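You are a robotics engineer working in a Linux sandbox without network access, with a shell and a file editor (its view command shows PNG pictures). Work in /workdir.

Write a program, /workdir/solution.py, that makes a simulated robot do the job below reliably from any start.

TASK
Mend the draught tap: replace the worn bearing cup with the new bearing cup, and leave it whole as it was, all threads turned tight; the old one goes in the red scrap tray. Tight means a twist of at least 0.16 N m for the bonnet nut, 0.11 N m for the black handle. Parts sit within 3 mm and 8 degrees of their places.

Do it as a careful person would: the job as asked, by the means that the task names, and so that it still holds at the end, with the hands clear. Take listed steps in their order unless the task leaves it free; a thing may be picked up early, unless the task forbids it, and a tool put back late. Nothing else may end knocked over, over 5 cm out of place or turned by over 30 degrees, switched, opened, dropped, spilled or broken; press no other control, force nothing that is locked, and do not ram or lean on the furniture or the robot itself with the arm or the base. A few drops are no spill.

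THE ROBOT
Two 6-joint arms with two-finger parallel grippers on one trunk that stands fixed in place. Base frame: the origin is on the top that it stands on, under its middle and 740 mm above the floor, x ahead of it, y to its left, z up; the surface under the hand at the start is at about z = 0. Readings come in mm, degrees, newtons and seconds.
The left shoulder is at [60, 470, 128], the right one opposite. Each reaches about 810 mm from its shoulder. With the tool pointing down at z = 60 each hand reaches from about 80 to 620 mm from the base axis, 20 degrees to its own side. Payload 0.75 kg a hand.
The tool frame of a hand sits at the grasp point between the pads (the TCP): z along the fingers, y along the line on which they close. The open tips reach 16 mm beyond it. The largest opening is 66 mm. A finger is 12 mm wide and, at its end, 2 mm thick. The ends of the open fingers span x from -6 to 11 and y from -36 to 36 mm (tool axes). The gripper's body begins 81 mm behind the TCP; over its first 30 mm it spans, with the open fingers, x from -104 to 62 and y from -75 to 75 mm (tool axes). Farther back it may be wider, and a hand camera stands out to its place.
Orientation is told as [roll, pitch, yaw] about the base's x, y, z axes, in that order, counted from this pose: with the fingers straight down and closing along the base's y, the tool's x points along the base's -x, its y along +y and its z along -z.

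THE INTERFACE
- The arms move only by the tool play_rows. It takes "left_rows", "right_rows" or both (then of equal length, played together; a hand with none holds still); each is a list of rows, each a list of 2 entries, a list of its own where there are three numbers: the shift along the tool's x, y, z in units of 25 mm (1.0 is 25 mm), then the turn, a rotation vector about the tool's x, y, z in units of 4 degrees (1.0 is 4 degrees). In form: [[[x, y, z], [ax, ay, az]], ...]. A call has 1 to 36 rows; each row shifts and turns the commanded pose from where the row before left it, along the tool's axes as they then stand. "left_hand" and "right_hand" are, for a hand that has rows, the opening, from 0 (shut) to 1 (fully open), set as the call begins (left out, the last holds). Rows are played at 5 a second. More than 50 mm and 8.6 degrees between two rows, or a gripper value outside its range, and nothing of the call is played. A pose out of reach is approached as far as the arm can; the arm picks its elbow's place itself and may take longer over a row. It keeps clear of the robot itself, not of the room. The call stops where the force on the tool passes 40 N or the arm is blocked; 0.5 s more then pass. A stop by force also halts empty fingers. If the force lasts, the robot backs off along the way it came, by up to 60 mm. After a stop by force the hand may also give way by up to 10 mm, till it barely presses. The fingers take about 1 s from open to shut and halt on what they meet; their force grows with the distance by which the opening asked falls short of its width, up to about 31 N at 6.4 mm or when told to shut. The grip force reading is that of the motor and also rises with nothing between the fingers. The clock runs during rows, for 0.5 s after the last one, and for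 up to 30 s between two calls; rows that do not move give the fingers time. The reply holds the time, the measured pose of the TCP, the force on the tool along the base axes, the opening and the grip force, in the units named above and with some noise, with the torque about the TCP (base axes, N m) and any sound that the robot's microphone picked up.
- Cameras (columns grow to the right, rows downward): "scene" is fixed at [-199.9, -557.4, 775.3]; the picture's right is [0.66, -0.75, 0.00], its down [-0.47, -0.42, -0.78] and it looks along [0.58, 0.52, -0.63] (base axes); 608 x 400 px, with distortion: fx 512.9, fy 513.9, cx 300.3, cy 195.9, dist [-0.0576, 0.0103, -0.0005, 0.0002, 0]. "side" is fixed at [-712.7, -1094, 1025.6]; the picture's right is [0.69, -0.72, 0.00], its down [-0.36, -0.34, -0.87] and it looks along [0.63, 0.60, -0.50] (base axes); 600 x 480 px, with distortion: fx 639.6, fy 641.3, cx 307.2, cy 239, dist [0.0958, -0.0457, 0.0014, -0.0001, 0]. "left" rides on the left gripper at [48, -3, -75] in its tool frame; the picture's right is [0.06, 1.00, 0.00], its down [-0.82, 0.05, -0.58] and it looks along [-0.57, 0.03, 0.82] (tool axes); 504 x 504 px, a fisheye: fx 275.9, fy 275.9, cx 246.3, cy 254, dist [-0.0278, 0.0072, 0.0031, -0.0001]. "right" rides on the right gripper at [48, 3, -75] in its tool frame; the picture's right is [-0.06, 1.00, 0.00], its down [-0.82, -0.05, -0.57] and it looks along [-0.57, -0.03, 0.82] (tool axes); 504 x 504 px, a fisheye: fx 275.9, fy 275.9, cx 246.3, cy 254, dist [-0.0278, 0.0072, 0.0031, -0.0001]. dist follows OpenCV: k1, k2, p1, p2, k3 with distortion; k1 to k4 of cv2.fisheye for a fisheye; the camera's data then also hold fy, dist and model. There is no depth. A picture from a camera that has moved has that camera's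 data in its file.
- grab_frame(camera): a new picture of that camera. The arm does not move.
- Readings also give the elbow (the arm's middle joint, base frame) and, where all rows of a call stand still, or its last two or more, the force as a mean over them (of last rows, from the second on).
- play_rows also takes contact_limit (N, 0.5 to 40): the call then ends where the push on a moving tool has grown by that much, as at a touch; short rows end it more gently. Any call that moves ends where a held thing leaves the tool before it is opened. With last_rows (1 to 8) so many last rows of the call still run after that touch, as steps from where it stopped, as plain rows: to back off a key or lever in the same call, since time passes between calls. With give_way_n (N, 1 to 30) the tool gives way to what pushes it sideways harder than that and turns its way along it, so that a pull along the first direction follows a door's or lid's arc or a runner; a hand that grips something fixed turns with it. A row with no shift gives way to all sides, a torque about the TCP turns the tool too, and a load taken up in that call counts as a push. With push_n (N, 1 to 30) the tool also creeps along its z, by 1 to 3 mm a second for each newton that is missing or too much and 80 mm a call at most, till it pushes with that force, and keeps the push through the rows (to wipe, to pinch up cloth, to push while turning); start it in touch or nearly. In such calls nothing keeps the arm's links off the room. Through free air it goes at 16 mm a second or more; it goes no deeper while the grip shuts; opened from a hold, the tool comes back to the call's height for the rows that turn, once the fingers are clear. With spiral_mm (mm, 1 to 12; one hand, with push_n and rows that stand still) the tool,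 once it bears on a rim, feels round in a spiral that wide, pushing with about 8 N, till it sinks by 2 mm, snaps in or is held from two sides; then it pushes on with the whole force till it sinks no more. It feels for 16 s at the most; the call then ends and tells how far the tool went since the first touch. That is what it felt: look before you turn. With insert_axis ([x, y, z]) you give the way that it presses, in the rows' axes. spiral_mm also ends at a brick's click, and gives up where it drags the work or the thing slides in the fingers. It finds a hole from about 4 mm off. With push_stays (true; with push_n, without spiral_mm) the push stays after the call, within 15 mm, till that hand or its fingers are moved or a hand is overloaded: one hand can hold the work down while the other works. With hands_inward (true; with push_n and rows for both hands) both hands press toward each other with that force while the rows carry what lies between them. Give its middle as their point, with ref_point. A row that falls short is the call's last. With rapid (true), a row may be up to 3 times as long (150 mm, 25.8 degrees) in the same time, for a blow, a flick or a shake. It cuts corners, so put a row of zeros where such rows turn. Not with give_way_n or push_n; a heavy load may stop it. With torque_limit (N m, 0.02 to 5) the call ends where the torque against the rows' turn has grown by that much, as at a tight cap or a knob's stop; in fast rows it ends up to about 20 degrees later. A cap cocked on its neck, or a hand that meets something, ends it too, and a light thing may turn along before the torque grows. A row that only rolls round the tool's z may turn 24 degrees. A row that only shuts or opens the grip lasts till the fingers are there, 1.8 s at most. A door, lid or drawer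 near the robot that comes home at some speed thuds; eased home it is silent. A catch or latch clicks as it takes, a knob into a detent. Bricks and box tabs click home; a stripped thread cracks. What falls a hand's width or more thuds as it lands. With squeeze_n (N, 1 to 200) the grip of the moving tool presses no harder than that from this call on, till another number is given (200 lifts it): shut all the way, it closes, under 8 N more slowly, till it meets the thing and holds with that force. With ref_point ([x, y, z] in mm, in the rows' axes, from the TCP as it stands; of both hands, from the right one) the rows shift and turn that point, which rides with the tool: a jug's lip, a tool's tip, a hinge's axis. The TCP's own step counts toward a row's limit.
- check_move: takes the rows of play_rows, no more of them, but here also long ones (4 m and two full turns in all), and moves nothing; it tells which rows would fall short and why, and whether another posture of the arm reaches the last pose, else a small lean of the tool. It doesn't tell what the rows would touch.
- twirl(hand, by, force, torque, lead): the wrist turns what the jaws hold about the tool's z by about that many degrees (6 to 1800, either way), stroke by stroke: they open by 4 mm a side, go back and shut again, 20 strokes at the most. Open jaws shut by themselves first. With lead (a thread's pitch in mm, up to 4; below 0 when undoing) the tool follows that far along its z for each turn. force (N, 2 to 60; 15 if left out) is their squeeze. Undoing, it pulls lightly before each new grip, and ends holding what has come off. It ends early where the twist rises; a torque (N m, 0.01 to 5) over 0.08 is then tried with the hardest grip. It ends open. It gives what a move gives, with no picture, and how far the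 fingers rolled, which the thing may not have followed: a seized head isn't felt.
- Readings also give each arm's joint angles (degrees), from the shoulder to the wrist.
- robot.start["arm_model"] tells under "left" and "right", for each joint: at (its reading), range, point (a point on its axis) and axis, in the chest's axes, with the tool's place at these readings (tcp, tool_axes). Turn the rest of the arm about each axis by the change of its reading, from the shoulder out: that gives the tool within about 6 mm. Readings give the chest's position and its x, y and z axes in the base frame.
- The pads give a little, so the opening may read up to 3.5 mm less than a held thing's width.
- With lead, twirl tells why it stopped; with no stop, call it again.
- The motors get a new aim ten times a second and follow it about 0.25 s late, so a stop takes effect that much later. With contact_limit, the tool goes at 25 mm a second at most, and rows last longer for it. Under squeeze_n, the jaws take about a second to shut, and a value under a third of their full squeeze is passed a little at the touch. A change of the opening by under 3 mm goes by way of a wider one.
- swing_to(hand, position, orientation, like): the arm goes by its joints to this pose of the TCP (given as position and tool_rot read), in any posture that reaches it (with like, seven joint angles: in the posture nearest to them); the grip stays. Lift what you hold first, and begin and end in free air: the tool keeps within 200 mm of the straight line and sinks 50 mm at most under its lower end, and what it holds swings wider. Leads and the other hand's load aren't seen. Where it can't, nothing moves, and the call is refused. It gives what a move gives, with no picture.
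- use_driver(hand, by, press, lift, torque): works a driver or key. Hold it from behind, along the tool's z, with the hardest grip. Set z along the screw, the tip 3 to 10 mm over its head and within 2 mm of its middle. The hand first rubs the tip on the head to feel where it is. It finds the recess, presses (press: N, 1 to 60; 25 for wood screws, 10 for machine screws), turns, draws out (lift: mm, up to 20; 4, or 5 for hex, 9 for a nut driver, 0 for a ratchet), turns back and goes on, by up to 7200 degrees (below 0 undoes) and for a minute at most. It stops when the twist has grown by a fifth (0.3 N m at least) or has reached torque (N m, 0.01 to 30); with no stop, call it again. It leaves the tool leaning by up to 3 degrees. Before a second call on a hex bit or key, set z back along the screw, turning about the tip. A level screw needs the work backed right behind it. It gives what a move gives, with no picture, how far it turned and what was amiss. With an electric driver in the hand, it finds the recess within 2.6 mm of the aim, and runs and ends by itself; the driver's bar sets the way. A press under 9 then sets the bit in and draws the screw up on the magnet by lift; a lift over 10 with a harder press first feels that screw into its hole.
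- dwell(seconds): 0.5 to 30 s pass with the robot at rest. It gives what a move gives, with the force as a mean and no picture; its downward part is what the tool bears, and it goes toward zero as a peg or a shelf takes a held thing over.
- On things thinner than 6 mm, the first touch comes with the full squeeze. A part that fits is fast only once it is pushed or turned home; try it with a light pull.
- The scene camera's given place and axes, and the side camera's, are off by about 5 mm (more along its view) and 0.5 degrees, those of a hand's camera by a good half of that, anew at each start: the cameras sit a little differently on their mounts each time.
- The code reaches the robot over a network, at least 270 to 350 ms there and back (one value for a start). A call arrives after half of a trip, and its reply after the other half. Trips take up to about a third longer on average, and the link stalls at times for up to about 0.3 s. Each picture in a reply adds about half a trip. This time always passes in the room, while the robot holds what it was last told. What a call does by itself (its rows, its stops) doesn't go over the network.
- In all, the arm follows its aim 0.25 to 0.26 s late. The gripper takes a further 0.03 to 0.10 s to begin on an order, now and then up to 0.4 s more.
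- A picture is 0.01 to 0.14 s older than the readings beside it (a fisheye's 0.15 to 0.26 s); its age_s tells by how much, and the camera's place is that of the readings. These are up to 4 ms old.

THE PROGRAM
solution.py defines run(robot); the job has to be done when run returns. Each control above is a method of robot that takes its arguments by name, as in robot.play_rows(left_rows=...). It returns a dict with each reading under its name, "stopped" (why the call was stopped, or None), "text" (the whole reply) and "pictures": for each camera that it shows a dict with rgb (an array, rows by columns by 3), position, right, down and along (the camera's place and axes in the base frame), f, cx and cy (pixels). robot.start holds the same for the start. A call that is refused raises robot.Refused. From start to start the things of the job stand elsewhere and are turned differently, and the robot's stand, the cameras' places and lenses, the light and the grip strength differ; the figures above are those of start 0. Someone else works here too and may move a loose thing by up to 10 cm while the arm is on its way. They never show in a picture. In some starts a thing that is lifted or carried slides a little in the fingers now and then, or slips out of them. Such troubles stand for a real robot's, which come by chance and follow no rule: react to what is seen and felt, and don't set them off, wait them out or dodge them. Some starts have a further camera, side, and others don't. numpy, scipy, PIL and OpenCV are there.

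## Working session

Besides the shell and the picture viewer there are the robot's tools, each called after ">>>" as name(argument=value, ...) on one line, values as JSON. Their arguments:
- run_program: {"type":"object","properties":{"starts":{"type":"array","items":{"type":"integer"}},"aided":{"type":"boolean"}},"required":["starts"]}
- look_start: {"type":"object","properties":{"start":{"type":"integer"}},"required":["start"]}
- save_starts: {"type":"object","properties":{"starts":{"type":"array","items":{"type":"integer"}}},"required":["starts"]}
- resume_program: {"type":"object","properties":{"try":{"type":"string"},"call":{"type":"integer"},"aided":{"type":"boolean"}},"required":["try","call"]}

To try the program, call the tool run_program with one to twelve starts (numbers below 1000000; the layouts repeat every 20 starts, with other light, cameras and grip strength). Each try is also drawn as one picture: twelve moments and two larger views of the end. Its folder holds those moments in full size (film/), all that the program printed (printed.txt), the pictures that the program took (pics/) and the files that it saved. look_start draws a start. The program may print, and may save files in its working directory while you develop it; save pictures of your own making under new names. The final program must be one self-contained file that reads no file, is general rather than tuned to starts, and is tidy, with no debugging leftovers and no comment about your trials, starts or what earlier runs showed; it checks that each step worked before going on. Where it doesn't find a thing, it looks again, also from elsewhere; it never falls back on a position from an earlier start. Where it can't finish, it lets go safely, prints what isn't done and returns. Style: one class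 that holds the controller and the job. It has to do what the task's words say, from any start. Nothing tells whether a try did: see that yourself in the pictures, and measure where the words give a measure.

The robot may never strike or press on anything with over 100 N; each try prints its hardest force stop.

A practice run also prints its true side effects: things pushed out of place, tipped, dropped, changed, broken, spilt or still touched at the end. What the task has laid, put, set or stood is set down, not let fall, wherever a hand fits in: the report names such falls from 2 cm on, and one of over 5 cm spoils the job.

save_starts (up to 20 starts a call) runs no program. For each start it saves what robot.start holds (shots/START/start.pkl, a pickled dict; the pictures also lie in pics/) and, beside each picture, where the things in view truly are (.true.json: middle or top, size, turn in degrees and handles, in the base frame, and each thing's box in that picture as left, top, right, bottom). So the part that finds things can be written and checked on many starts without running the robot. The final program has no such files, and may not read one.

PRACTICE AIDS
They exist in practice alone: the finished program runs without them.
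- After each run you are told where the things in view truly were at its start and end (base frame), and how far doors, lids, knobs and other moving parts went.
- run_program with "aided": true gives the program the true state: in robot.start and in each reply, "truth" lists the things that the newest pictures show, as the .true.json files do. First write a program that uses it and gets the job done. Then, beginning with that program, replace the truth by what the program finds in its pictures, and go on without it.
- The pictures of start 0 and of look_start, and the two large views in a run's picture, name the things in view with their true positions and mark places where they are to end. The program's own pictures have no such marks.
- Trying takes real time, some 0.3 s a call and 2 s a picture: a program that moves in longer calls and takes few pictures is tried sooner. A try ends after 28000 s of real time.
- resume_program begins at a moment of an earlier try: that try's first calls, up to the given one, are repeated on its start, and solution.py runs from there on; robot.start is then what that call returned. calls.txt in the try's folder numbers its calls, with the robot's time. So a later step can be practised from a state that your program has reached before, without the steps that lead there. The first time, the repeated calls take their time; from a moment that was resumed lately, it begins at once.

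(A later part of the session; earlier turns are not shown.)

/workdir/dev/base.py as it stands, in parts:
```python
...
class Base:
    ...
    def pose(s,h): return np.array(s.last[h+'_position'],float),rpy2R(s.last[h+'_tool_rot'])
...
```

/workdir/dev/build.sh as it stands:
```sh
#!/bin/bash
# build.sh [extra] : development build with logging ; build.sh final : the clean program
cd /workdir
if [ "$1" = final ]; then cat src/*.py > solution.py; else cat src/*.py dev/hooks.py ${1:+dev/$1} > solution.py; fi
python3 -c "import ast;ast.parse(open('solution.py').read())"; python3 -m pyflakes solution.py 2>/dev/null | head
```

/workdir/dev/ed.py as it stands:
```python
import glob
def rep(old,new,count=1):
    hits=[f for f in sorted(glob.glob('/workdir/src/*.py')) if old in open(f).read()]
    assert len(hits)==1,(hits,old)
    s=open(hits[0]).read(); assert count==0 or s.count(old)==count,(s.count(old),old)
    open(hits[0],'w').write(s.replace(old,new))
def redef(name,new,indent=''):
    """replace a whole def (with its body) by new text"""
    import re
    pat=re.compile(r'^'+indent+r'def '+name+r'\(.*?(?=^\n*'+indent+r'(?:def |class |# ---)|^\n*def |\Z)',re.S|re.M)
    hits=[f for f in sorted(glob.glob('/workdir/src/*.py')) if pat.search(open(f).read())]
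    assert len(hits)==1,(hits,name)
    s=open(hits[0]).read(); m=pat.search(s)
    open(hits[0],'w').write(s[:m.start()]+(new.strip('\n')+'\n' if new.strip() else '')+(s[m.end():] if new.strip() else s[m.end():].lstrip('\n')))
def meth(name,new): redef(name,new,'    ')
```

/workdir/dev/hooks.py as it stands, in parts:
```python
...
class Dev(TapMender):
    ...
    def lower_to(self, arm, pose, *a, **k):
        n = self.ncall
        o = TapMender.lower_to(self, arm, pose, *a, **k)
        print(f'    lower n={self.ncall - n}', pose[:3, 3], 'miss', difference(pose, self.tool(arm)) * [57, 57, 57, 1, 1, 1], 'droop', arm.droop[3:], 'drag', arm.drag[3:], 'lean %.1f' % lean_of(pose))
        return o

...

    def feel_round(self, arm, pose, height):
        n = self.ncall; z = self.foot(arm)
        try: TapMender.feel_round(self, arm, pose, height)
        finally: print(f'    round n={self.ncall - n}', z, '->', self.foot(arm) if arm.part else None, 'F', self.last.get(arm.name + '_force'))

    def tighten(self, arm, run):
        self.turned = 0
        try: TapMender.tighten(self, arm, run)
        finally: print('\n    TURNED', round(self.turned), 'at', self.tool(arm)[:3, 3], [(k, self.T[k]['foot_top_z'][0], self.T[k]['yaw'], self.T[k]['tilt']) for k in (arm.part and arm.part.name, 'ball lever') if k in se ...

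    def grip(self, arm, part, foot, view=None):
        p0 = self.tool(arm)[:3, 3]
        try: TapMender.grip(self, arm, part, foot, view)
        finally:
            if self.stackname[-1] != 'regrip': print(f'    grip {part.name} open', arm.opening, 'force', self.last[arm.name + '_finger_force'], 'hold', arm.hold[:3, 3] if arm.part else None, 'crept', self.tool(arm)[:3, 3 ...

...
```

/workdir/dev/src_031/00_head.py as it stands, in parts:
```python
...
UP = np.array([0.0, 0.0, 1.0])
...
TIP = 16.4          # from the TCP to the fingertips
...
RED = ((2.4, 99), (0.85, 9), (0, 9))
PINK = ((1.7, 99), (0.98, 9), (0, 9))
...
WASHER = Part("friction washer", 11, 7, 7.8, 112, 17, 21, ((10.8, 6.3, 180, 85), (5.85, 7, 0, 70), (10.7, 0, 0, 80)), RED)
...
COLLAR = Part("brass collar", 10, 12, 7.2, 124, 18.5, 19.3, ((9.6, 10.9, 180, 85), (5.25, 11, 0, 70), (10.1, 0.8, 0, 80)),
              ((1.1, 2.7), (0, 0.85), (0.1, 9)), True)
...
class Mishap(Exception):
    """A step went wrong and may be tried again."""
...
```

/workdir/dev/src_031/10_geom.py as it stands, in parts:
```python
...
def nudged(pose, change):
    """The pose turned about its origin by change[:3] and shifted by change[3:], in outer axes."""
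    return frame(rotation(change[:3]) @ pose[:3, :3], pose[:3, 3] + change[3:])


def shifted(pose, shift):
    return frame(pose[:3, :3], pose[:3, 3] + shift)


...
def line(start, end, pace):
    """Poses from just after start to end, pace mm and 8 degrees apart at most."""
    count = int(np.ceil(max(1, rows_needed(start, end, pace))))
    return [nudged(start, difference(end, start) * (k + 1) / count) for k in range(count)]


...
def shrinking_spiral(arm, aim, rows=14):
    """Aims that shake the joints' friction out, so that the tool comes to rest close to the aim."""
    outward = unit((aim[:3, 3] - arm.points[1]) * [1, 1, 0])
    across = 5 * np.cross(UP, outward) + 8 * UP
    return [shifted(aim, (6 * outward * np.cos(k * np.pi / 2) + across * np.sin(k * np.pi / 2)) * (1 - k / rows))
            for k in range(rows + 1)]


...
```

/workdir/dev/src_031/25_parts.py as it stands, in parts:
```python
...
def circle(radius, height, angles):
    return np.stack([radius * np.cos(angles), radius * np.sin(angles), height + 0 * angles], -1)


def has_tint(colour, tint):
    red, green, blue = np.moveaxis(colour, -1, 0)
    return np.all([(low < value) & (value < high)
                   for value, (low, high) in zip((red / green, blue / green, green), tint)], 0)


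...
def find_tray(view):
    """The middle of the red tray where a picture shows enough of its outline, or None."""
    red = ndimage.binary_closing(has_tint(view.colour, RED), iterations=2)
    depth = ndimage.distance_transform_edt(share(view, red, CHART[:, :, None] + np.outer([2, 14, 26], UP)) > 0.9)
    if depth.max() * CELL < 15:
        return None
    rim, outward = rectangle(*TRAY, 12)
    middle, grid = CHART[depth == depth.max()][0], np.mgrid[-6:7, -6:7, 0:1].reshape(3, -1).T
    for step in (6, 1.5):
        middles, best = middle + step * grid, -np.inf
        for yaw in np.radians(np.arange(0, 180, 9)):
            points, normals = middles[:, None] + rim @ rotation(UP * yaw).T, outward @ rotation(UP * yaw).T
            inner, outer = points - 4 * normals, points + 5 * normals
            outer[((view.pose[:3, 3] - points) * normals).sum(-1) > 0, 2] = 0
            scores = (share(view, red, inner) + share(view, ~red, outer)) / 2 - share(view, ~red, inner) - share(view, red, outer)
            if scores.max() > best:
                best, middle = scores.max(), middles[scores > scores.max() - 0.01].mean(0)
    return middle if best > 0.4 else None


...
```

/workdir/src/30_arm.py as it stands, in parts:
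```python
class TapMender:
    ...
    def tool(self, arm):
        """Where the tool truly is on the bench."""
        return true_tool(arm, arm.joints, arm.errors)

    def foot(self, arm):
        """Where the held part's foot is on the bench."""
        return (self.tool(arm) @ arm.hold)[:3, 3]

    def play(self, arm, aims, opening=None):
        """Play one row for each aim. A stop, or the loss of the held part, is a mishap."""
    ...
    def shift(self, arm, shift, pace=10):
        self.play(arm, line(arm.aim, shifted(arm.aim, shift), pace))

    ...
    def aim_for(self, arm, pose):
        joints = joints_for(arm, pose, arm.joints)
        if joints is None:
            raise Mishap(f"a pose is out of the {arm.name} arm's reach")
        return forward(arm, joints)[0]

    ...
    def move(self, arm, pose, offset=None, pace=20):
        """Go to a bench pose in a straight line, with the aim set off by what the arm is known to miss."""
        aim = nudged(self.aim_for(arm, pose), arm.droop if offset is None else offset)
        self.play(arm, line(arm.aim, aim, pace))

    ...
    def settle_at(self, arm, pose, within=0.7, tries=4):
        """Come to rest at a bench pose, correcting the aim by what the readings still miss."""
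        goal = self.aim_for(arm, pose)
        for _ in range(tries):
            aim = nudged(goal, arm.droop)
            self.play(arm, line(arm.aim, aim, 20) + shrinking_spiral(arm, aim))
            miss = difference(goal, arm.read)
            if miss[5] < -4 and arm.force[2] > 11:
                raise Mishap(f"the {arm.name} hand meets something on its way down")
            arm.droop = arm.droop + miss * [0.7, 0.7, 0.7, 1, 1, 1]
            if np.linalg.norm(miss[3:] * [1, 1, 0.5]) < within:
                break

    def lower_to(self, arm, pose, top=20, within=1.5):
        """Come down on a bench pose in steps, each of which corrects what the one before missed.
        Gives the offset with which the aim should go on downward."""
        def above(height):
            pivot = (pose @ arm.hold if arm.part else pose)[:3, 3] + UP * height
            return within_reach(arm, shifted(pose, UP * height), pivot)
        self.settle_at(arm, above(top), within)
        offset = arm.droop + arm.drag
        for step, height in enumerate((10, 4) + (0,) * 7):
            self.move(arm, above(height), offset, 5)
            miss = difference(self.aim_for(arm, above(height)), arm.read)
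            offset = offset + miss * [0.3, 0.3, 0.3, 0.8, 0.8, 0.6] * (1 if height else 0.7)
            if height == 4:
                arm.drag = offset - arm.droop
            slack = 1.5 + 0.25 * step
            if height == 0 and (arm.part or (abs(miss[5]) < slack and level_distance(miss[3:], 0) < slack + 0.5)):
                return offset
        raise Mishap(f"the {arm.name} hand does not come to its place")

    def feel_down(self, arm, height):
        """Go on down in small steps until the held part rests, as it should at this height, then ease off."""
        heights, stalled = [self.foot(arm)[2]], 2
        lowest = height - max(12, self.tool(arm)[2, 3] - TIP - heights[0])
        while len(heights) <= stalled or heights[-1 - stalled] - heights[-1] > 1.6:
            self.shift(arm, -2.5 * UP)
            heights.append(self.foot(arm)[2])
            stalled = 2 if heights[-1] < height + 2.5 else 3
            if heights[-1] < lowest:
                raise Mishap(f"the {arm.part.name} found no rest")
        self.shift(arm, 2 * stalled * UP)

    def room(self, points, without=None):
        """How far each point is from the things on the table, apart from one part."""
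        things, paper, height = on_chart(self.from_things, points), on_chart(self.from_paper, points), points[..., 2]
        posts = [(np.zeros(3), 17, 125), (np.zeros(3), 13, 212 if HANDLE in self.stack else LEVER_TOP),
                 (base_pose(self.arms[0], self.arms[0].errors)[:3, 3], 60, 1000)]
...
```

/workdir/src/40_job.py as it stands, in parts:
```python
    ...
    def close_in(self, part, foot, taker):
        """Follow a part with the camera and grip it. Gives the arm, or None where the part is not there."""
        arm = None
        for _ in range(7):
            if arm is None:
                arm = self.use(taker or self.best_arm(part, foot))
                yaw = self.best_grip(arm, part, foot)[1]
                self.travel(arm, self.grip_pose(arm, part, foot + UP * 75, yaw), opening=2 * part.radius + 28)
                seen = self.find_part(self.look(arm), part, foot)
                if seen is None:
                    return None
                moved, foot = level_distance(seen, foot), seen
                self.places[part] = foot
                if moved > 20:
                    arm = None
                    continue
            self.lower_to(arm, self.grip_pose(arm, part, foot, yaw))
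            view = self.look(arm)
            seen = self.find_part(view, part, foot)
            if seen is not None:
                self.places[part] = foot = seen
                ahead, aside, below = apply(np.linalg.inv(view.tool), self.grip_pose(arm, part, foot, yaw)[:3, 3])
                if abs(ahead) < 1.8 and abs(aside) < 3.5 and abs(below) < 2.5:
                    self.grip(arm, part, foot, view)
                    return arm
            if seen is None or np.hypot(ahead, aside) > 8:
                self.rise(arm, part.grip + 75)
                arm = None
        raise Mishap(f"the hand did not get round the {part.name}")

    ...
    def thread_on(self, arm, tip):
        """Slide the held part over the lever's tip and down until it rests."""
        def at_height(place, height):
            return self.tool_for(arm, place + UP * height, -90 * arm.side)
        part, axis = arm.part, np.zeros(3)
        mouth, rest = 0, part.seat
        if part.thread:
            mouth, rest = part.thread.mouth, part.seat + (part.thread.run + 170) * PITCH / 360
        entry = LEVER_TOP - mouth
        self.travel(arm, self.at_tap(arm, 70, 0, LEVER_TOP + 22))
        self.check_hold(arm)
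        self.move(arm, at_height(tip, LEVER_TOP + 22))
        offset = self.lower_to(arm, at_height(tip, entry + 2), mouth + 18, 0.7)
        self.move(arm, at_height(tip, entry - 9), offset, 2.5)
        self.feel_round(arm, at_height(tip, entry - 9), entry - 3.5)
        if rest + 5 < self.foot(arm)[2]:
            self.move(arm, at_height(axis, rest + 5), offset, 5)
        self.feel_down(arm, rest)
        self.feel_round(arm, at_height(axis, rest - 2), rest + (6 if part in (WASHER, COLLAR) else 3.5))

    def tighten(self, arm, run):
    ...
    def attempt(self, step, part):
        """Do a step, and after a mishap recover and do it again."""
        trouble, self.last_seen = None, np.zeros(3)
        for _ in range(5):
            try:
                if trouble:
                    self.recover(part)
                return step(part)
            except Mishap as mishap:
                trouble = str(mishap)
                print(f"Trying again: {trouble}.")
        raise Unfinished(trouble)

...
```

```bash
cd /workdir; t() { awk -v a=$2 -v b=$3 '$1>=a && $1<=b' runs/$1/trace.txt | sed 's/  */ /g; s/\[ /[/g' | cut -c1-210; echo; }; t 032_start82 298 316; t 032_start82 358 376;  t 032_start82 417 432; grep -n thread_on runs/032_start87/log.txt
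```

```text
299 thread_on/travel l n=35 tool [-68.6 3.3 191.9] aim-read [1.5 -4.2 0.4] rot [0.1 -0.3 0.1] op 20.9 F [-3.0, 5.9, -2.7] q [61.5 17.9 72.7 -1.9 88.1 -27.2]
301 refit/thread_on l n=4 tool [-0.6 0.3 191.2] aim-read [3.6 -1.4 1. ] rot [-0.1 -0.2 0.3] op 20.9 F [-4.7, 6.2, -3.9] q [54.7 26.7 59.2 -1.7 92.7 -34. ]
302 lower_to/settle_at l n=16 tool [2. -0.8 186.1] aim-read [1. -0.4 4.1] rot [-0.3 -0.4 0.3] op 20.9 F [-0.6, 1.5, -1.7] q [54.5 27.4 59. -1.7 92.5 -34.2]
303 lower_to/settle_at l n=16 tool [-0.2 -2.6 185.4] aim-read [1.2 0. 3.6] rot [-0.3 -0.6 0.4] op 20.9 F [-1.2, 1.1, -0.5] q [54.6 27.6 58.8 -1.1 92.7 -34. ]
304 thread_on/lower_to l n=4 tool [-1. -1.5 167.9] aim-read [-0.8 0. 5.3] rot [-0.3 -0.2 0.2] op 20.9 F [3.7, -4.2, 1.1] q [54.6 27.5 62.3 -1.1 89.6 -33.6]
305 thread_on/lower_to l n=1 tool [-1.1 -1.5 167.9] aim-read [0. -0.4 4.6] rot [-0.4 -0.3 0. ] op 20.9 F [0.2, -1.4, -1.1] q [54.6 27.5 62.3 -1.1 89.6 -33.6]
306 thread_on/lower_to l n=1 tool [-1.1 -1.5 168. ] aim-read [0.9 -0.9 2.3] rot [-0.5 -0.4 -0.1] op 20.9 F [-0.8, 2.0, -1.0] q [54.6 27.5 62.3 -1.1 89.6 -33.6]
307 refit/thread_on l n=5 tool [0. -4.7 167. ] aim-read [0.3 1.9 -8. ] rot [1. 0.4 -0.1] op 20.9 F [2.9, -3.6, 10.9] q [54.6 26.7 63.8 -0.8 87. -33.8]
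308 thread_on/feel_round l n=8 tool [0.1 -4.5 167. ] aim-read [3.2 0.2 -7.5] rot [0.8 0.2 0.2] op 20.9 F [-2.9, 5.6, 5.2] q [54.7 26.7 63.9 -1. 87. -33.8]
309 thread_on/feel_round l n=8 tool [0.7 -5.2 166.8] aim-read [3.3 0.2 -7.3] rot [0.7 0.1 0.2] op 20.9 F [-3.3, 5.1, 5.4] q [54.7 27. 63.4 -1. 87.3 -33.8]
310 thread_on/feel_round l n=8 tool [1. -6.2 167. ] aim-read [3.7 0.5 -7.5] rot [0.8 0.2 0.1] op 20.9 F [-4.0, 5.7, 4.2] q [54.7 27.1 63.2 -1. 87.3 -33.7]
311 thread_on/feel_round l n=8 tool [1.1 -6.7 167.1] aim-read [4.3 0.3 -7.6] rot [0.7 0.1 0.1] op 20.9 F [-4.6, 6.3, 5.1] q [54.7 27.4 62.8 -1. 87.6 -33.7]
312 thread_on/feel_round l n=8 tool [1.1 -7.2 167.2] aim-read [5. 0.1 -7.7] rot [0.7 0.2 0.2] op 20.9 F [-5.2, 6.1, 5.4] q [54.8 27.4 62.7 -1.1 87.6 -33.7]
313 thread_on/feel_round l n=8 tool [1.8 -8.2 167.1] aim-read [5.1 0.4 -7.6] rot [0.6 0.1 0.2] op 20.9 F [-5.7, 6.8, 5.3] q [54.8 27.8 62. -1. 87.9 -33.7]
314 thread_on/feel_round l n=8 tool [1.3 -8.9 167.3] aim-read [6.2 0.4 -7.8] rot [0.5 -0. 0.3] op 20.9 F [-5.7, 8.1, 5.2] q [54.9 28. 61.7 -1. 88.3 -33.7]
315 thread_on/feel_round l n=16 tool [-0.4 -2.8 166.7] aim-read [1.5 0.6 -7.1] rot [1. 0.3 0.3] op 20.9 F [-1.1, 2.9, 5.0] q [54.6 26.1 64.9 -1. 86.3 -33.9]
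316 recover/rise l n=3 tool [-0.2 -1.2 174. ] aim-read [2.5 -1.3 12.4] rot [-1.1 -1.2 0.2] op 20.9 F [-0.3, 1.2, -2.9] q [54.6 26.3 63.2 -1.2 88.4 -33.7]

359 thread_on/travel l n=35 tool [-66.2 3.6 191.6] aim-read [1.2 -3.9 1. ] rot [-0.1 -0.2 -0.1] op 20.8 F [-3.0, 5.7, -2.5] q [61.3 18.1 72.5 -2.2 88.2 -27.1]
361 refit/thread_on l n=4 tool [0.3 0.7 190.6] aim-read [4.4 -1.1 1.8] rot [-0.3 -0.4 0.1] op 20.8 F [-4.5, 6.6, -3.4] q [54.6 26.7 59.3 -1.6 92.6 -34. ]
362 lower_to/settle_at l n=16 tool [2.5 0.7 184.7] aim-read [2.2 -1.1 5.7] rot [-0.6 -0.8 0.3] op 20.8 F [-1.5, 2.6, -2.1] q [54.3 27.3 59.4 -1.4 92.3 -34.4]
363 lower_to/settle_at l n=16 tool [-0.5 -2.1 185. ] aim-read [2.3 -0.6 5. ] rot [-0.6 -0.7 -0. ] op 20.8 F [-1.7, 1.4, -1.4] q [54.7 27.2 59.6 -1.2 92. -33.5]
364 thread_on/lower_to l n=4 tool [-1.6 -1. 166.5] aim-read [-0. -0.3 6. ] rot [-0.6 -0.3 -0.3] op 20.8 F [5.8, -6.3, 1.3] q [54.7 27.1 63.3 -1.1 88.8 -33.5]
365 thread_on/lower_to l n=1 tool [-2. -1.9 166. ] aim-read [1.4 0.1 6.5] rot [-0.5 -0.5 -0.2] op 20.8 F [3.1, -6.6, 2.7] q [54.7 27.1 63.4 -0.9 88.6 -33.8]
366 thread_on/lower_to l n=1 tool [-2.1 -1.9 166. ] aim-read [2.8 0.3 5.1] rot [-0.6 -0.7 -0.1] op 20.8 F [2.8, -2.4, 0.3] q [54.7 27.1 63.3 -0.8 88.7 -33.9]
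367 refit/thread_on l n=5 tool [-0.7 -4. 166.3] aim-read [2.3 2.6 -5.9] rot [0.5 0.1 -0.1] op 20.8 F [1.9, -3.5, 8.9] q [54.7 26.6 64.2 -0.8 86.9 -34. ]
368 thread_on/feel_round l n=8 tool [0.1 -4.7 166.5] aim-read [3.9 0.4 -6.1] rot [0.8 0.1 0.1] op 20.8 F [-4.4, 5.8, 3.5] q [54.7 26.3 64.7 -0.9 86.1 -34. ]
369 thread_on/feel_round l n=8 tool [0. -5. 166.5] aim-read [4.7 -0. -6.1] rot [0.8 0.1 0. ] op 20.8 F [-4.4, 6.1, 3.6] q [54.7 26.3 64.6 -0.9 86.1 -33.8]
370 thread_on/feel_round l n=8 tool [0.5 -5.8 166.5] aim-read [4.9 0.1 -6.1] rot [0.7 0.1 -0.1] op 20.8 F [-4.7, 6.0, 3.9] q [54.8 26.6 64.1 -1. 86.4 -33.7]
371 thread_on/feel_round l n=8 tool [0.7 -6.4 166.7] aim-read [5.4 -0. -6.3] rot [0.7 0.1 0. ] op 20.8 F [-4.0, 6.8, 4.3] q [54.8 26.8 63.9 -1. 86.5 -33.8]
372 thread_on/feel_round l n=8 tool [0.3 -7. 166.5] aim-read [6.5 -0.1 -6. ] rot [0.6 -0. 0.1] op 20.8 F [-5.4, 6.0, 3.7] q [54.8 26.9 63.6 -0.9 86.7 -33.8]
373 thread_on/feel_round l n=8 tool [0.5 -7.7 166.6] aim-read [7.1 -0.1 -6.1] rot [0.5 -0. 0.1] op 20.8 F [-5.9, 7.3, 3.6] q [54.9 27.2 63.2 -1. 87. -33.8]
374 thread_on/feel_round l n=8 tool [0.9 -8.4 166.6] aim-read [7.4 -0.1 -6.1] rot [0.4 -0.1 0.2] op 20.8 F [-6.7, 8.1, 3.9] q [54.9 27.5 62.7 -1. 87.3 -33.9]
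375 thread_on/feel_round l n=16 tool [-1. -2.5 166.3] aim-read [2.9 0.3 -5.9] rot [0.8 0.1 0.2] op 20.8 F [-3.1, 5.2, 2.4] q [54.6 25.7 65.6 -0.9 85.7 -34.1]
376 recover/rise l n=3 tool [0.1 -2.7 177.3] aim-read [2.3 -1. 10.1] rot [-0.9 -1. 0.3] op 20.8 F [-1.5, 1.6, -2.1] q [54.6 25.9 63.3 -1.1 87.8 -34.1]

418 thread_on/travel l n=35 tool [-66.3 2.5 190.8] aim-read [1.2 -3.4 2. ] rot [0. -0.1 -0.3] op 20.7 F [-3.7, 5.8, -1.8] q [61.6 18.3 72.3 -2.7 88.2 -26.7]
420 refit/thread_on l n=4 tool [0.1 -0.8 190.8] aim-read [4.7 -0.3 2.2] rot [-0.5 -0.3 0.1] op 20.7 F [-4.4, 7.2, -3.4] q [54.9 27. 58.7 -2. 92.9 -33.8]
421 lower_to/settle_at l n=16 tool [2. -0.7 186. ] aim-read [2.9 -0.4 5.1] rot [-0.6 -0.6 0.1] op 20.7 F [-1.2, 1.1, -0.6] q [54.6 27.4 59. -1.8 92.5 -34. ]
422 lower_to/settle_at l n=16 tool [0.7 -3. 185.2] aim-read [2. 0. 4.7] rot [-0.3 -0.5 0.1] op 20.7 F [-0.4, 0.4, -1.4] q [54.7 27.3 59.5 -1.4 91.7 -33.8]
423 lower_to/settle_at l n=16 tool [-0.8 -2.8 184.9] aim-read [2.6 0.2 4.5] rot [-0.4 -0.4 0.1] op 20.7 F [0.3, -0.8, 0.1] q [54.8 27.1 59.7 -1.3 91.7 -33.7]
424 thread_on/lower_to l n=4 tool [-1.4 -2.7 172.8] aim-read [4.1 3. 1.4] rot [0.2 -0.1 0.1] op 20.7 F [1.6, -4.1, 2.4] q [54.8 27.1 62.1 -1.1 89.5 -33.7]
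425 thread_on/lower_to l n=1 tool [-0.2 -2. 169.8] aim-read [3.9 2.3 0.8] rot [0.2 -0.2 0. ] op 20.7 F [1.2, -2.8, 1.9] q [54.6 27.1 62.7 -1.1 89. -33.8]
426 thread_on/lower_to l n=1 tool [-0.1 -2.2 168. ] aim-read [3.9 2.1 -0.8] rot [0.3 -0.2 -0.1] op 20.7 F [1.6, -1.7, 2.3] q [54.6 27.1 63. -1. 88.5 -33.8]
427 refit/thread_on l n=5 tool [0.4 -2.5 158.7] aim-read [3.4 2.1 -3. ] rot [0.5 -0. -0.1] op 20.7 F [0.5, -1.1, 1.7] q [54.6 27. 64.9 -1.1 86.4 -33.9]
428 refit/thread_on l n=5 tool [0.7 -1.7 134.6] aim-read [3. 1.5 -2.9] rot [0.4 -0. -0. ] op 20.7 F [1.0, -2.4, 2.4] q [54.6 27.4 68.9 -1.1 82.2 -34.1]
429 thread_on/feel_down l n=1 tool [0.9 -1.9 133.3] aim-read [2.9 1.7 -4.1] rot [0.4 0.1 -0. ] op 20.7 F [0.9, -0.3, 2.8] q [54.6 27.5 69.1 -1.2 81.9 -34.1]
430 thread_on/feel_down l n=1 tool [0.8 -1.8 130.6] aim-read [3. 1.6 -3.9] rot [0.4 0.1 -0. ] op 20.7 F [0.7, -0.4, 2.6] q [54.6 27.5 69.5 -1.2 81.4 -34.1]
431 thread_on/feel_down l n=1 tool [0.8 -1.7 128.7] aim-read [3. 1.5 -4.5] rot [0.3 -0. -0. ] op 20.7 F [0.8, -0.9, 6.5] q [54.6 27.6 69.7 -1.2 81.2 -34.1]
432 thread_on/feel_down l n=1 tool [0.8 -1.6 128.3] aim-read [3. 1.5 -6.6] rot [0.3 0.1 -0. ] op 20.7 F [1.5, -0.7, 11.5] q [54.6 27.6 69.8 -1.3 81.1 -34. ]

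98:  thread_on [233 t=504] left [-0.1  0.8  0. ]
116:  thread_on [274 t=592] left [-0.4  0.7  0. ]
145:  thread_on [335 t=729] left [-0.4  0.8  0. ]
166:  thread_on [384 t=830] left [-0.2  0.6  0. ]
189:  thread_on [458 t=992] left [-0.1  0.3  0. ]
216:  thread_on [500 t=1077] left [-0.3  1.2  0. ]
```

```bash
cd /workdir; rm -rf dev/src_032; cp -r src dev/src_032; cd dev; cat > /tmp/e1.py <<'EOF'
from ed import *
rep('''    red = ndimage.binary_closing(has_tint(view.colour, RED), iterations=2)''',
    '''    red = ndimage.binary_closing(has_tint(view.colour, RED) | has_tint(view.colour, PINK), iterations=2)''')
rep('''                if moved > 20:''','''                if moved > 4:''')
rep('''        arm = None
        for _ in range(7):
            if arm is None:''','''        arm = None
        for _ in range(9):
            if arm is None:''')
rep('''line(arm.aim, aim, 20) + shrinking_spiral(arm, aim))''','''line(arm.aim, aim, 7) + shrinking_spiral(arm, aim))''')
rep('''        offset = arm.droop + arm.drag
''','''        on_table = pose[2, 3] < 90
        offset = arm.droop + arm.drag * on_table
''')
rep('''            if height == 4:
''','''            if height == 4 and on_table:
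''')
meth('feel_down','''
    def feel_down(self, arm, height):
        """Go on down in small steps until the held part rests, as it should at this height, then ease off.
        The less the hand bears and the higher it is, the more steps it must stand still for."""
        heights = [self.foot(arm)[2]]
        lowest = height - max(12, self.tool(arm)[2, 3] - TIP - heights[0])
        while arm.force[2] < 17:
            still = 6 if arm.force[2] < 3.5 else 3 if heights[-1] > height + 2.5 else 2
            if len(heights) > still and heights[-1 - still] - heights[-1] < 1.6:
                break
            self.shift(arm, -2.5 * UP)
            heights.append(self.foot(arm)[2])
            if heights[-1] < lowest:
                raise Mishap(f"the {arm.part.name} found no rest")
        self.shift(arm, 5 * UP)
''')
meth('feel_round','''
    def feel_round(self, arm, pose, height):
        """Where the held part has stopped above this height, press toward the pose in widening circles.
        Tells whether it has sunk."""
        aim, angles = nudged(self.aim_for(arm, pose), arm.droop), np.linspace(0, 2 * np.pi, 8, endpoint=False)
        radius = 2
        while radius < 9 and self.foot(arm)[2] > height:
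            if radius > 2 and arm.force[2] < 4:
                aim = shifted(aim, -2.5 * UP)
            radius += 1
            self.play(arm, line(arm.aim, aim, 10)[:-1] + [shifted(aim, step) for step in circle(radius, 0, angles)])
        if radius > 2:
            self.play(arm, [shifted(aim, step) for step in circle(np.linspace(radius, 0, 16), 0, np.tile(angles, 2))])
        return self.foot(arm)[2] <= height
''')
rep('''        offset = self.lower_to(arm, at_height(tip, entry + 2), mouth + 18, 0.7)
        self.move(arm, at_height(tip, entry - 9), offset, 2.5)
        self.feel_round(arm, at_height(tip, entry - 9), entry - 3.5)
''','''        for _ in range(2):
            offset = self.lower_to(arm, at_height(tip, entry + 2), mouth + 18, 0.7)
            self.move(arm, at_height(tip, entry - 9), offset, 2.5)
            if self.feel_round(arm, at_height(tip, entry - 9), entry - 3.5):
                break
        else:
            raise Mishap(f"the {part.name} does not go over the lever's tip")
''')
rep('''        self.feel_round(arm, at_height(axis, rest - 2), rest + (6 if part in (WASHER, COLLAR) else 3.5))
''','''        if not self.feel_round(arm, at_height(axis, rest - 2), rest + (6 if part in (WASHER, COLLAR) else 3.5)):
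            raise Mishap(f"the {part.name} does not come down to its seat")
''')
rep('''        trouble, self.last_seen = None, np.zeros(3)
        for _ in range(5):''','''        trouble, self.last_seen = None, np.zeros(3)
        for _ in range(7):''')
EOF
python3 /tmp/e1.py 2>&1 || PYTHONPATH=. python3 /tmp/e1.py; sed -i 's/try: TapMender.feel_round(self, arm, pose, height)/try: return TapMender.feel_round(self, arm, pose, height)/' hooks.py; cd ..; dev/build.sh; diff -r dev/src_032 src
```

```text
Traceback (most recent call last):
  File "/tmp/e1.py", line 1, in <module>
    from ed import *
ModuleNotFoundError: No module named 'ed'
diff -r dev/src_032/25_parts.py src/25_parts.py
196c196
<     red = ndimage.binary_closing(has_tint(view.colour, RED), iterations=2)
---
>     red = ndimage.binary_closing(has_tint(view.colour, RED) | has_tint(view.colour, PINK), iterations=2)
diff -r dev/src_032/30_arm.py src/30_arm.py
115c115
<             self.play(arm, line(arm.aim, aim, 20) + shrinking_spiral(arm, aim))
---
>             self.play(arm, line(arm.aim, aim, 7) + shrinking_spiral(arm, aim))
130c130,131
<         offset = arm.droop + arm.drag
---
>         on_table = pose[2, 3] < 90
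>         offset = arm.droop + arm.drag * on_table
135c136
<             if height == 4:
---
>             if height == 4 and on_table:
143,144c144,146
<         """Go on down in small steps until the held part rests, as it should at this height, then ease off."""
<         heights, stalled = [self.foot(arm)[2]], 2
---
>         """Go on down in small steps until the held part rests, as it should at this height, then ease off.
>         The less the hand bears and the higher it is, the more steps it must stand still for."""
>         heights = [self.foot(arm)[2]]
146c148,151
<         while len(heights) <= stalled or heights[-1 - stalled] - heights[-1] > 1.6:
---
>         while arm.force[2] < 17:
>             still = 6 if arm.force[2] < 3.5 else 3 if heights[-1] > height + 2.5 else 2
>             if len(heights) > still and heights[-1 - still] - heights[-1] < 1.6:
>                 break
149d153
<             stalled = 2 if heights[-1] < height + 2.5 else 3
152c156
<         self.shift(arm, 2 * stalled * UP)
---
>         self.shift(arm, 5 * UP)
diff -r dev/src_032/40_job.py src/40_job.py
173c173
<         for _ in range(7):
---
>         for _ in range(9):
183c183
<                 if moved > 20:
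---
>                 if moved > 4:
320c320,321
<         """Where the held part has stopped above this height, press toward the pose in widening circles until it sinks."""
---
>         """Where the held part has stopped above this height, press toward the pose in widening circles.
>         Tells whether it has sunk."""
323a325,326
>             if radius > 2 and arm.force[2] < 4:
>                 aim = shifted(aim, -2.5 * UP)
328,329c331
<         if self.foot(arm)[2] > height:
<             raise Mishap(f"the {arm.part.name} does not go down the lever")
---
>         return self.foot(arm)[2] <= height
343,345c345,351
<         offset = self.lower_to(arm, at_height(tip, entry + 2), mouth + 18, 0.7)
<         self.move(arm, at_height(tip, entry - 9), offset, 2.5)
<         self.feel_round(arm, at_height(tip, entry - 9), entry - 3.5)
---
>         for _ in range(2):
>             offset = self.lower_to(arm, at_height(tip, entry + 2), mouth + 18, 0.7)
>             self.move(arm, at_height(tip, entry - 9), offset, 2.5)
>             if self.feel_round(arm, at_height(tip, entry - 9), entry - 3.5):
>                 break
>         else:
>             raise Mishap(f"the {part.name} does not go over the lever's tip")
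349c355,356
<         self.feel_round(arm, at_height(axis, rest - 2), rest + (6 if part in (WASHER, COLLAR) else 3.5))
---
>         if not self.feel_round(arm, at_height(axis, rest - 2), rest + (6 if part in (WASHER, COLLAR) else 3.5)):
>             raise Mishap(f"the {part.name} does not come down to its seat")
486c493
<         for _ in range(5):
---
>         for _ in range(7):
```

>>> run_program(starts=[100,101,102,103,104,105,106,107,108,111,113,114], aided=true)

```text
start 100: the program ran to its end; ended at 1050 s after 502 calls; force stops 0; side effects: none; picture: runs/033_start100/film.png
truly, at the start (base frame, mm): new bearing cup middle [401.0, -24.0, 9.0], turned 54.0 degrees; brass collar middle [345.0, 70.0, 130.0], turned -90.0 degrees; bonnet nut middle [345.0, 70.0, 109.0], turned -90.0 degrees; black handle middle [345.0, 70.0, 174.0], turned -90.0 degrees; tap scrap top [208.0, -101.0, 4.0], turned 129.0 degrees; red scrap tray middle [208.0, -101.0, 14.0], turned 129.0 degrees; peg board middle [345.0, 320.0, 16.0], turned -90.0 degrees; leaflet middle [595.0, -271.0, 133.0], turned -100.0 degrees
truly, at the end (base frame, mm): new bearing cup middle [345.0, 70.0, 103.0], turned 93.0 degrees; brass collar middle [345.0, 70.0, 131.0], turned -91.0 degrees; bonnet nut middle [345.0, 70.0, 109.0], turned -32.0 degrees; black handle middle [345.0, 70.0, 174.0], turned -89.0 degrees; worn bearing cup middle [207.0, -105.0, 13.0], turned -74.0 degrees; tap scrap top [208.0, -101.0, 4.0], turned 129.0 degrees; peg board middle [345.0, 320.0, 16.0], turned -90.0 degrees; leaflet middle [595.0, -271.0, 133.0], turned -100.0 degrees

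start 101: the program ran to its end; ended at 1123 s after 532 calls; force stops 0; side effects: none; picture: runs/033_start101/film.png
truly, at the start (base frame, mm): new bearing cup middle [357.0, -128.0, 9.0], turned 139.0 degrees; brass collar middle [245.0, 20.0, 130.0], turned -90.0 degrees; bonnet nut middle [245.0, 20.0, 109.0], turned -90.0 degrees; black handle middle [245.0, 20.0, 174.0], turned -90.0 degrees; tap scrap top [255.0, -270.0, 4.0], turned -90.0 degrees; red scrap tray middle [255.0, -270.0, 14.0], turned -90.0 degrees; peg board middle [245.0, 270.0, 16.0], turned -90.0 degrees; leaflet middle [549.0, -196.0, 133.0], turned -89.0 degrees
truly, at the end (base frame, mm): new bearing cup middle [245.0, 20.0, 103.0], turned -165.0 degrees; brass collar middle [245.0, 20.0, 130.0], turned -90.0 degrees; bonnet nut middle [245.0, 20.0, 109.0], turned -38.0 degrees; black handle middle [245.0, 20.0, 174.0], turned -82.0 degrees; worn bearing cup middle [257.0, -269.0, 13.0], turned -135.0 degrees; tap scrap top [255.0, -270.0, 4.0], turned -90.0 degrees; peg board middle [245.0, 270.0, 16.0], turned -90.0 degrees; red scrap tray middle [255.0, -270.0, 14.0], turned -90.0 degrees; leaflet middle [549.0, -196.0, 133.0], turned -89.0 degrees

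start 102: the program ran to its end; ended at 1072 s after 499 calls; force stops 0; side effects: none; picture: runs/033_start102/film.png
truly, at the start (base frame, mm): new bearing cup middle [393.0, -75.0, 9.0], turned 140.0 degrees; brass collar middle [345.0, 70.0, 130.0], turned -90.0 degrees; bonnet nut middle [345.0, 70.0, 109.0], turned -90.0 degrees; black handle middle [345.0, 70.0, 174.0], turned -90.0 degrees; tap scrap top [247.0, -130.0, 4.0], turned 34.0 degrees; red scrap tray middle [247.0, -130.0, 14.0], turned 34.0 degrees; peg board middle [345.0, 320.0, 16.0], turned -90.0 degrees; leaflet middle [605.0, -188.0, 133.0], turned -108.0 degrees
truly, at the end (base frame, mm): new bearing cup middle [345.0, 70.0, 103.0], turned 149.0 degrees; brass collar middle [345.0, 70.0, 130.0], turned -91.0 degrees; bonnet nut middle [345.0, 70.0, 109.0], turned -42.0 degrees; black handle middle [345.0, 70.0, 174.0], turned -88.0 degrees; worn bearing cup middle [247.0, -131.0, 13.0], turned -75.0 degrees; tap scrap top [247.0, -130.0, 4.0], turned 34.0 degrees; peg board middle [345.0, 320.0, 16.0], turned -90.0 degrees; red scrap tray middle [247.0, -130.0, 14.0], turned 34.0 degrees

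start 103: the program ran to its end; ended at 1017 s after 477 calls; force stops 0; side effects: none; picture: runs/033_start103/film.png
truly, at the start (base frame, mm): new bearing cup middle [310.0, -230.0, 9.0], turned -139.0 degrees; brass collar middle [345.0, -30.0, 130.0], turned -90.0 degrees; bonnet nut middle [345.0, -30.0, 109.0], turned -90.0 degrees; black handle middle [345.0, -30.0, 174.0], turned -90.0 degrees; tap scrap top [355.0, -320.0, 4.0], turned -90.0 degrees; red scrap tray middle [355.0, -320.0, 14.0], turned -90.0 degrees; leaflet middle [519.0, -348.0, 133.0], turned -91.0 degrees; peg board middle [345.0, 220.0, 16.0], turned -90.0 degrees
truly, at the end (base frame, mm): new bearing cup middle [345.0, -30.0, 104.0], turned -97.0 degrees; brass collar middle [345.0, -31.0, 131.0], turned -86.0 degrees; bonnet nut middle [345.0, -30.0, 109.0], turned -20.0 degrees; black handle middle [345.0, -31.0, 174.0], turned -34.0 degrees; worn bearing cup middle [359.0, -318.0, 13.0], turned -149.0 degrees; tap scrap top [355.0, -320.0, 4.0], turned -90.0 degrees; red scrap tray middle [355.0, -320.0, 14.0], turned -90.0 degrees; leaflet middle [519.0, -348.0, 133.0], turned -91.0 degrees; peg board middle [345.0, 220.0, 16.0], turned -90.0 degrees

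start 104: the program ran to its end; ended at 1066 s after 505 calls; force stops 0; side effects: none; picture: runs/033_start104/film.png
truly, at the start (base frame, mm): new bearing cup middle [333.0, -218.0, 9.0], turned -79.0 degrees; brass collar middle [345.0, 70.0, 130.0], turned -90.0 degrees; bonnet nut middle [345.0, 70.0, 109.0], turned -90.0 degrees; black handle middle [345.0, 70.0, 174.0], turned -90.0 degrees; tap scrap top [375.0, -56.0, 4.0], turned -84.0 degrees; red scrap tray middle [375.0, -56.0, 14.0], turned -84.0 degrees; peg board middle [345.0, 320.0, 16.0], turned -90.0 degrees; leaflet middle [603.0, -217.0, 133.0], turned -99.0 degrees
truly, at the end (base frame, mm): new bearing cup middle [345.0, 70.0, 103.0], turned -69.0 degrees; brass collar middle [345.0, 70.0, 130.0], turned -91.0 degrees; bonnet nut middle [345.0, 70.0, 109.0], turned -51.0 degrees; black handle middle [345.0, 70.0, 174.0], turned -92.0 degrees; worn bearing cup middle [377.0, -58.0, 13.0], turned -73.0 degrees; tap scrap top [375.0, -56.0, 4.0], turned -84.0 degrees; peg board middle [345.0, 320.0, 16.0], turned -90.0 degrees; leaflet middle [603.0, -217.0, 133.0], turned -99.0 degrees

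start 105: the program ran to its end; ended at 971 s after 470 calls; force stops 0; side effects: none; picture: runs/033_start105/film.png
truly, at the start (base frame, mm): new bearing cup middle [141.0, -136.0, 9.0], turned 158.0 degrees; brass collar middle [245.0, -30.0, 130.0], turned -90.0 degrees; bonnet nut middle [245.0, -30.0, 109.0], turned -90.0 degrees; black handle middle [245.0, -30.0, 174.0], turned -90.0 degrees; tap scrap top [275.0, -191.0, 4.0], turned 84.0 degrees; red scrap tray middle [275.0, -191.0, 14.0], turned 84.0 degrees; leaflet middle [560.0, -202.0, 133.0], turned -88.0 degrees; peg board middle [245.0, 220.0, 16.0], turned -90.0 degrees
truly, at the end (base frame, mm): new bearing cup middle [245.0, -30.0, 103.0], turned 83.0 degrees; brass collar middle [245.0, -30.0, 130.0], turned -76.0 degrees; bonnet nut middle [245.0, -30.0, 109.0], turned 11.0 degrees; black handle middle [245.0, -30.0, 174.0], turned -38.0 degrees; worn bearing cup middle [275.0, -190.0, 13.0], turned -148.0 degrees; tap scrap top [275.0, -191.0, 4.0], turned 84.0 degrees; peg board middle [245.0, 220.0, 16.0], turned -90.0 degrees; red scrap tray middle [275.0, -191.0, 14.0], turned 84.0 degrees; leaflet middle [560.0, -202.0, 133.0], turned -88.0 degrees

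start 106: the program ran to its end; ended at 1140 s after 547 calls; force stops 0; side effects: none; picture: runs/033_start106/film.png
truly, at the start (base frame, mm): new bearing cup middle [381.0, -69.0, 9.0], turned 105.0 degrees; brass collar middle [345.0, 70.0, 130.0], turned -90.0 degrees; bonnet nut middle [345.0, 70.0, 109.0], turned -90.0 degrees; black handle middle [345.0, 70.0, 174.0], turned -90.0 degrees; tap scrap top [355.0, -220.0, 4.0], turned -90.0 degrees; peg board middle [345.0, 320.0, 16.0], turned -90.0 degrees; red scrap tray middle [355.0, -220.0, 14.0], turned -90.0 degrees; leaflet middle [597.0, -78.0, 133.0], turned -77.0 degrees
truly, at the end (base frame, mm): new bearing cup middle [345.0, 70.0, 103.0], turned 132.0 degrees; brass collar middle [345.0, 70.0, 130.0], turned -91.0 degrees; bonnet nut middle [345.0, 70.0, 109.0], turned -41.0 degrees; black handle middle [345.0, 70.0, 174.0], turned -103.0 degrees; worn bearing cup middle [357.0, -220.0, 13.0], turned -103.0 degrees; tap scrap top [355.0, -220.0, 4.0], turned -90.0 degrees; peg board middle [345.0, 320.0, 16.0], turned -90.0 degrees; red scrap tray middle [355.0, -220.0, 14.0], turned -90.0 degrees

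start 107: the program ran to its end; ended at 1080 s after 509 calls; force stops 0; side effects: none; picture: runs/033_start107/film.png
truly, at the start (base frame, mm): new bearing cup middle [235.0, -132.0, 9.0], turned -117.0 degrees; brass collar middle [345.0, 70.0, 130.0], turned -90.0 degrees; bonnet nut middle [345.0, 70.0, 109.0], turned -90.0 degrees; black handle middle [345.0, 70.0, 174.0], turned -90.0 degrees; tap scrap top [335.0, -89.0, 4.0], turned 80.0 degrees; red scrap tray middle [335.0, -89.0, 14.0], turned 80.0 degrees; peg board middle [345.0, 320.0, 16.0], turned -90.0 degrees; leaflet middle [608.0, -234.0, 133.0], turned -80.0 degrees
truly, at the end (base frame, mm): new bearing cup middle [345.0, 70.0, 103.0], turned -133.0 degrees; brass collar middle [345.0, 70.0, 130.0], turned -90.0 degrees; bonnet nut middle [345.0, 70.0, 109.0], turned -45.0 degrees; black handle middle [345.0, 70.0, 174.0], turned -89.0 degrees; worn bearing cup middle [335.0, -94.0, 13.0], turned -59.0 degrees; tap scrap top [336.0, -90.0, 4.0], turned 80.0 degrees; peg board middle [345.0, 320.0, 16.0], turned -90.0 degrees; leaflet middle [608.0, -234.0, 133.0], turned -80.0 degrees

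start 108: the program ran to its end; ended at 1142 s after 535 calls; force stops 0; side effects: none; picture: runs/033_start108/film.png
truly, at the start (base frame, mm): new bearing cup middle [414.0, -35.0, 9.0], turned 34.0 degrees; brass collar middle [345.0, 70.0, 130.0], turned -90.0 degrees; bonnet nut middle [345.0, 70.0, 109.0], turned -90.0 degrees; black handle middle [345.0, 70.0, 174.0], turned -90.0 degrees; tap scrap top [355.0, -220.0, 4.0], turned -90.0 degrees; red scrap tray middle [355.0, -220.0, 14.0], turned -90.0 degrees; leaflet middle [559.0, -90.0, 133.0], turned -91.0 degrees; peg board middle [345.0, 320.0, 16.0], turned -90.0 degrees
truly, at the end (base frame, mm): new bearing cup middle [345.0, 70.0, 103.0], turned 105.0 degrees; brass collar middle [345.0, 70.0, 131.0], turned -105.0 degrees; bonnet nut middle [345.0, 70.0, 109.0], turned -55.0 degrees; black handle middle [345.0, 70.0, 174.0], turned -95.0 degrees; worn bearing cup middle [357.0, -218.0, 13.0], turned -102.0 degrees; tap scrap top [355.0, -220.0, 4.0], turned -90.0 degrees; peg board middle [345.0, 320.0, 16.0], turned -90.0 degrees; red scrap tray middle [355.0, -220.0, 14.0], turned -90.0 degrees

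start 111: the program ran to its end; ended at 1107 s after 509 calls; force stops 0; side effects: none; picture: runs/033_start111/film.png
truly, at the start (base frame, mm): new bearing cup middle [377.0, -157.0, 9.0], turned -31.0 degrees; brass collar middle [345.0, 20.0, 130.0], turned -90.0 degrees; bonnet nut middle [345.0, 20.0, 109.0], turned -90.0 degrees; black handle middle [345.0, 20.0, 174.0], turned -90.0 degrees; tap scrap top [221.0, -40.0, 4.0], turned -38.0 degrees; red scrap tray middle [221.0, -40.0, 14.0], turned -38.0 degrees; peg board middle [345.0, 270.0, 16.0], turned -90.0 degrees; leaflet middle [574.0, -218.0, 133.0], turned -95.0 degrees
truly, at the end (base frame, mm): ball lever middle [345.0, 20.0, 111.0], turned -86.0 degrees; new bearing cup middle [345.0, 21.0, 104.0], turned -150.0 degrees; friction washer middle [470.0, 62.0, 4.0], turned -40.0 degrees; brass collar middle [212.0, 203.0, 6.0], turned -57.0 degrees; bonnet nut middle [156.0, 151.0, 16.0], turned -3.0 degrees; black handle middle [226.0, 133.0, 38.0], turned -60.0 degrees; worn bearing cup middle [223.0, -44.0, 13.0], turned -59.0 degrees; tap scrap top [221.0, -40.0, 4.0], turned -38.0 degrees; peg board middle [345.0, 270.0, 16.0], turned -90.0 degrees; leaflet middle [574.0, -218.0, 133.0], turned -95.0 degrees
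Trying again: the left hand does not come to its place.
Trying again: the left hand does not come to its place.
Trying again: the left hand does not come to its place.
Trying again: the left hand does not come to its place.
Trying again: the left hand does not come to its place.
Trying again: the left hand does not come to its place.
Trying again: the left hand does not come to its place.
Traceback (most recent call last):
  File "solution.py", line 1800, in run
    try: s.mend()
         ~~~~~~^^
  File "solution.py", line 1617, in mend
    self.attempt(*self.steps[0])
    ~~~~~~~~~~~~^^^^^^^^^^^^^^^^
  File "solution.py", line 1608, in attempt
    raise Unfinished(trouble)
<run_path>.Unfinished: the left hand does not come to its place

Giving up: the left hand does not come to its place.
Not done: refit the friction washer, refit the bonnet nut, refit the brass collar, refit the black handle, straighten the black handle

start 113: the program ran to its end; ended at 1067 s after 503 calls; force stops 0; side effects: none; picture: runs/033_start113/film.png
truly, at the start (base frame, mm): new bearing cup middle [308.0, 131.0, 9.0], turned 32.0 degrees; brass collar middle [345.0, 20.0, 130.0], turned -90.0 degrees; bonnet nut middle [345.0, 20.0, 109.0], turned -90.0 degrees; black handle middle [345.0, 20.0, 174.0], turned -90.0 degrees; tap scrap top [344.0, -223.0, 4.0], turned -14.0 degrees; red scrap tray middle [344.0, -223.0, 14.0], turned -14.0 degrees; peg board middle [345.0, 270.0, 16.0], turned -90.0 degrees; leaflet middle [628.0, -177.0, 133.0], turned -92.0 degrees
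truly, at the end (base frame, mm): new bearing cup middle [345.0, 20.0, 103.0], turned 101.0 degrees; brass collar middle [345.0, 20.0, 130.0], turned -107.0 degrees; bonnet nut middle [345.0, 20.0, 109.0], turned -33.0 degrees; black handle middle [345.0, 20.0, 174.0], turned -87.0 degrees; worn bearing cup middle [348.0, -222.0, 13.0], turned 30.0 degrees; tap scrap top [344.0, -223.0, 4.0], turned -14.0 degrees; peg board middle [345.0, 270.0, 16.0], turned -90.0 degrees; red scrap tray middle [344.0, -223.0, 14.0], turned -14.0 degrees

start 114: the program ran to its end; ended at 1057 s after 494 calls; force stops 0; side effects: none; picture: runs/033_start114/film.png
truly, at the start (base frame, mm): new bearing cup middle [348.0, 161.0, 9.0], turned 24.0 degrees; brass collar middle [345.0, 70.0, 130.0], turned -90.0 degrees; bonnet nut middle [345.0, 70.0, 109.0], turned -90.0 degrees; black handle middle [345.0, 70.0, 174.0], turned -90.0 degrees; tap scrap top [231.0, -100.0, 4.0], turned -123.0 degrees; red scrap tray middle [231.0, -100.0, 14.0], turned -123.0 degrees; peg board middle [345.0, 320.0, 16.0], turned -90.0 degrees; leaflet middle [595.0, -99.0, 133.0], turned -92.0 degrees
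truly, at the end (base frame, mm): new bearing cup middle [345.0, 70.0, 103.0], turned -73.0 degrees; brass collar middle [345.0, 70.0, 130.0], turned 11.0 degrees; bonnet nut middle [345.0, 70.0, 109.0], turned -47.0 degrees; black handle middle [345.0, 70.0, 174.0], turned -114.0 degrees; worn bearing cup middle [226.0, -99.0, 13.0], turned -73.0 degrees; tap scrap top [231.0, -100.0, 4.0], turned -123.0 degrees; peg board middle [345.0, 320.0, 16.0], turned -90.0 degrees; red scrap tray middle [231.0, -100.0, 14.0], turned -123.0 degrees
```

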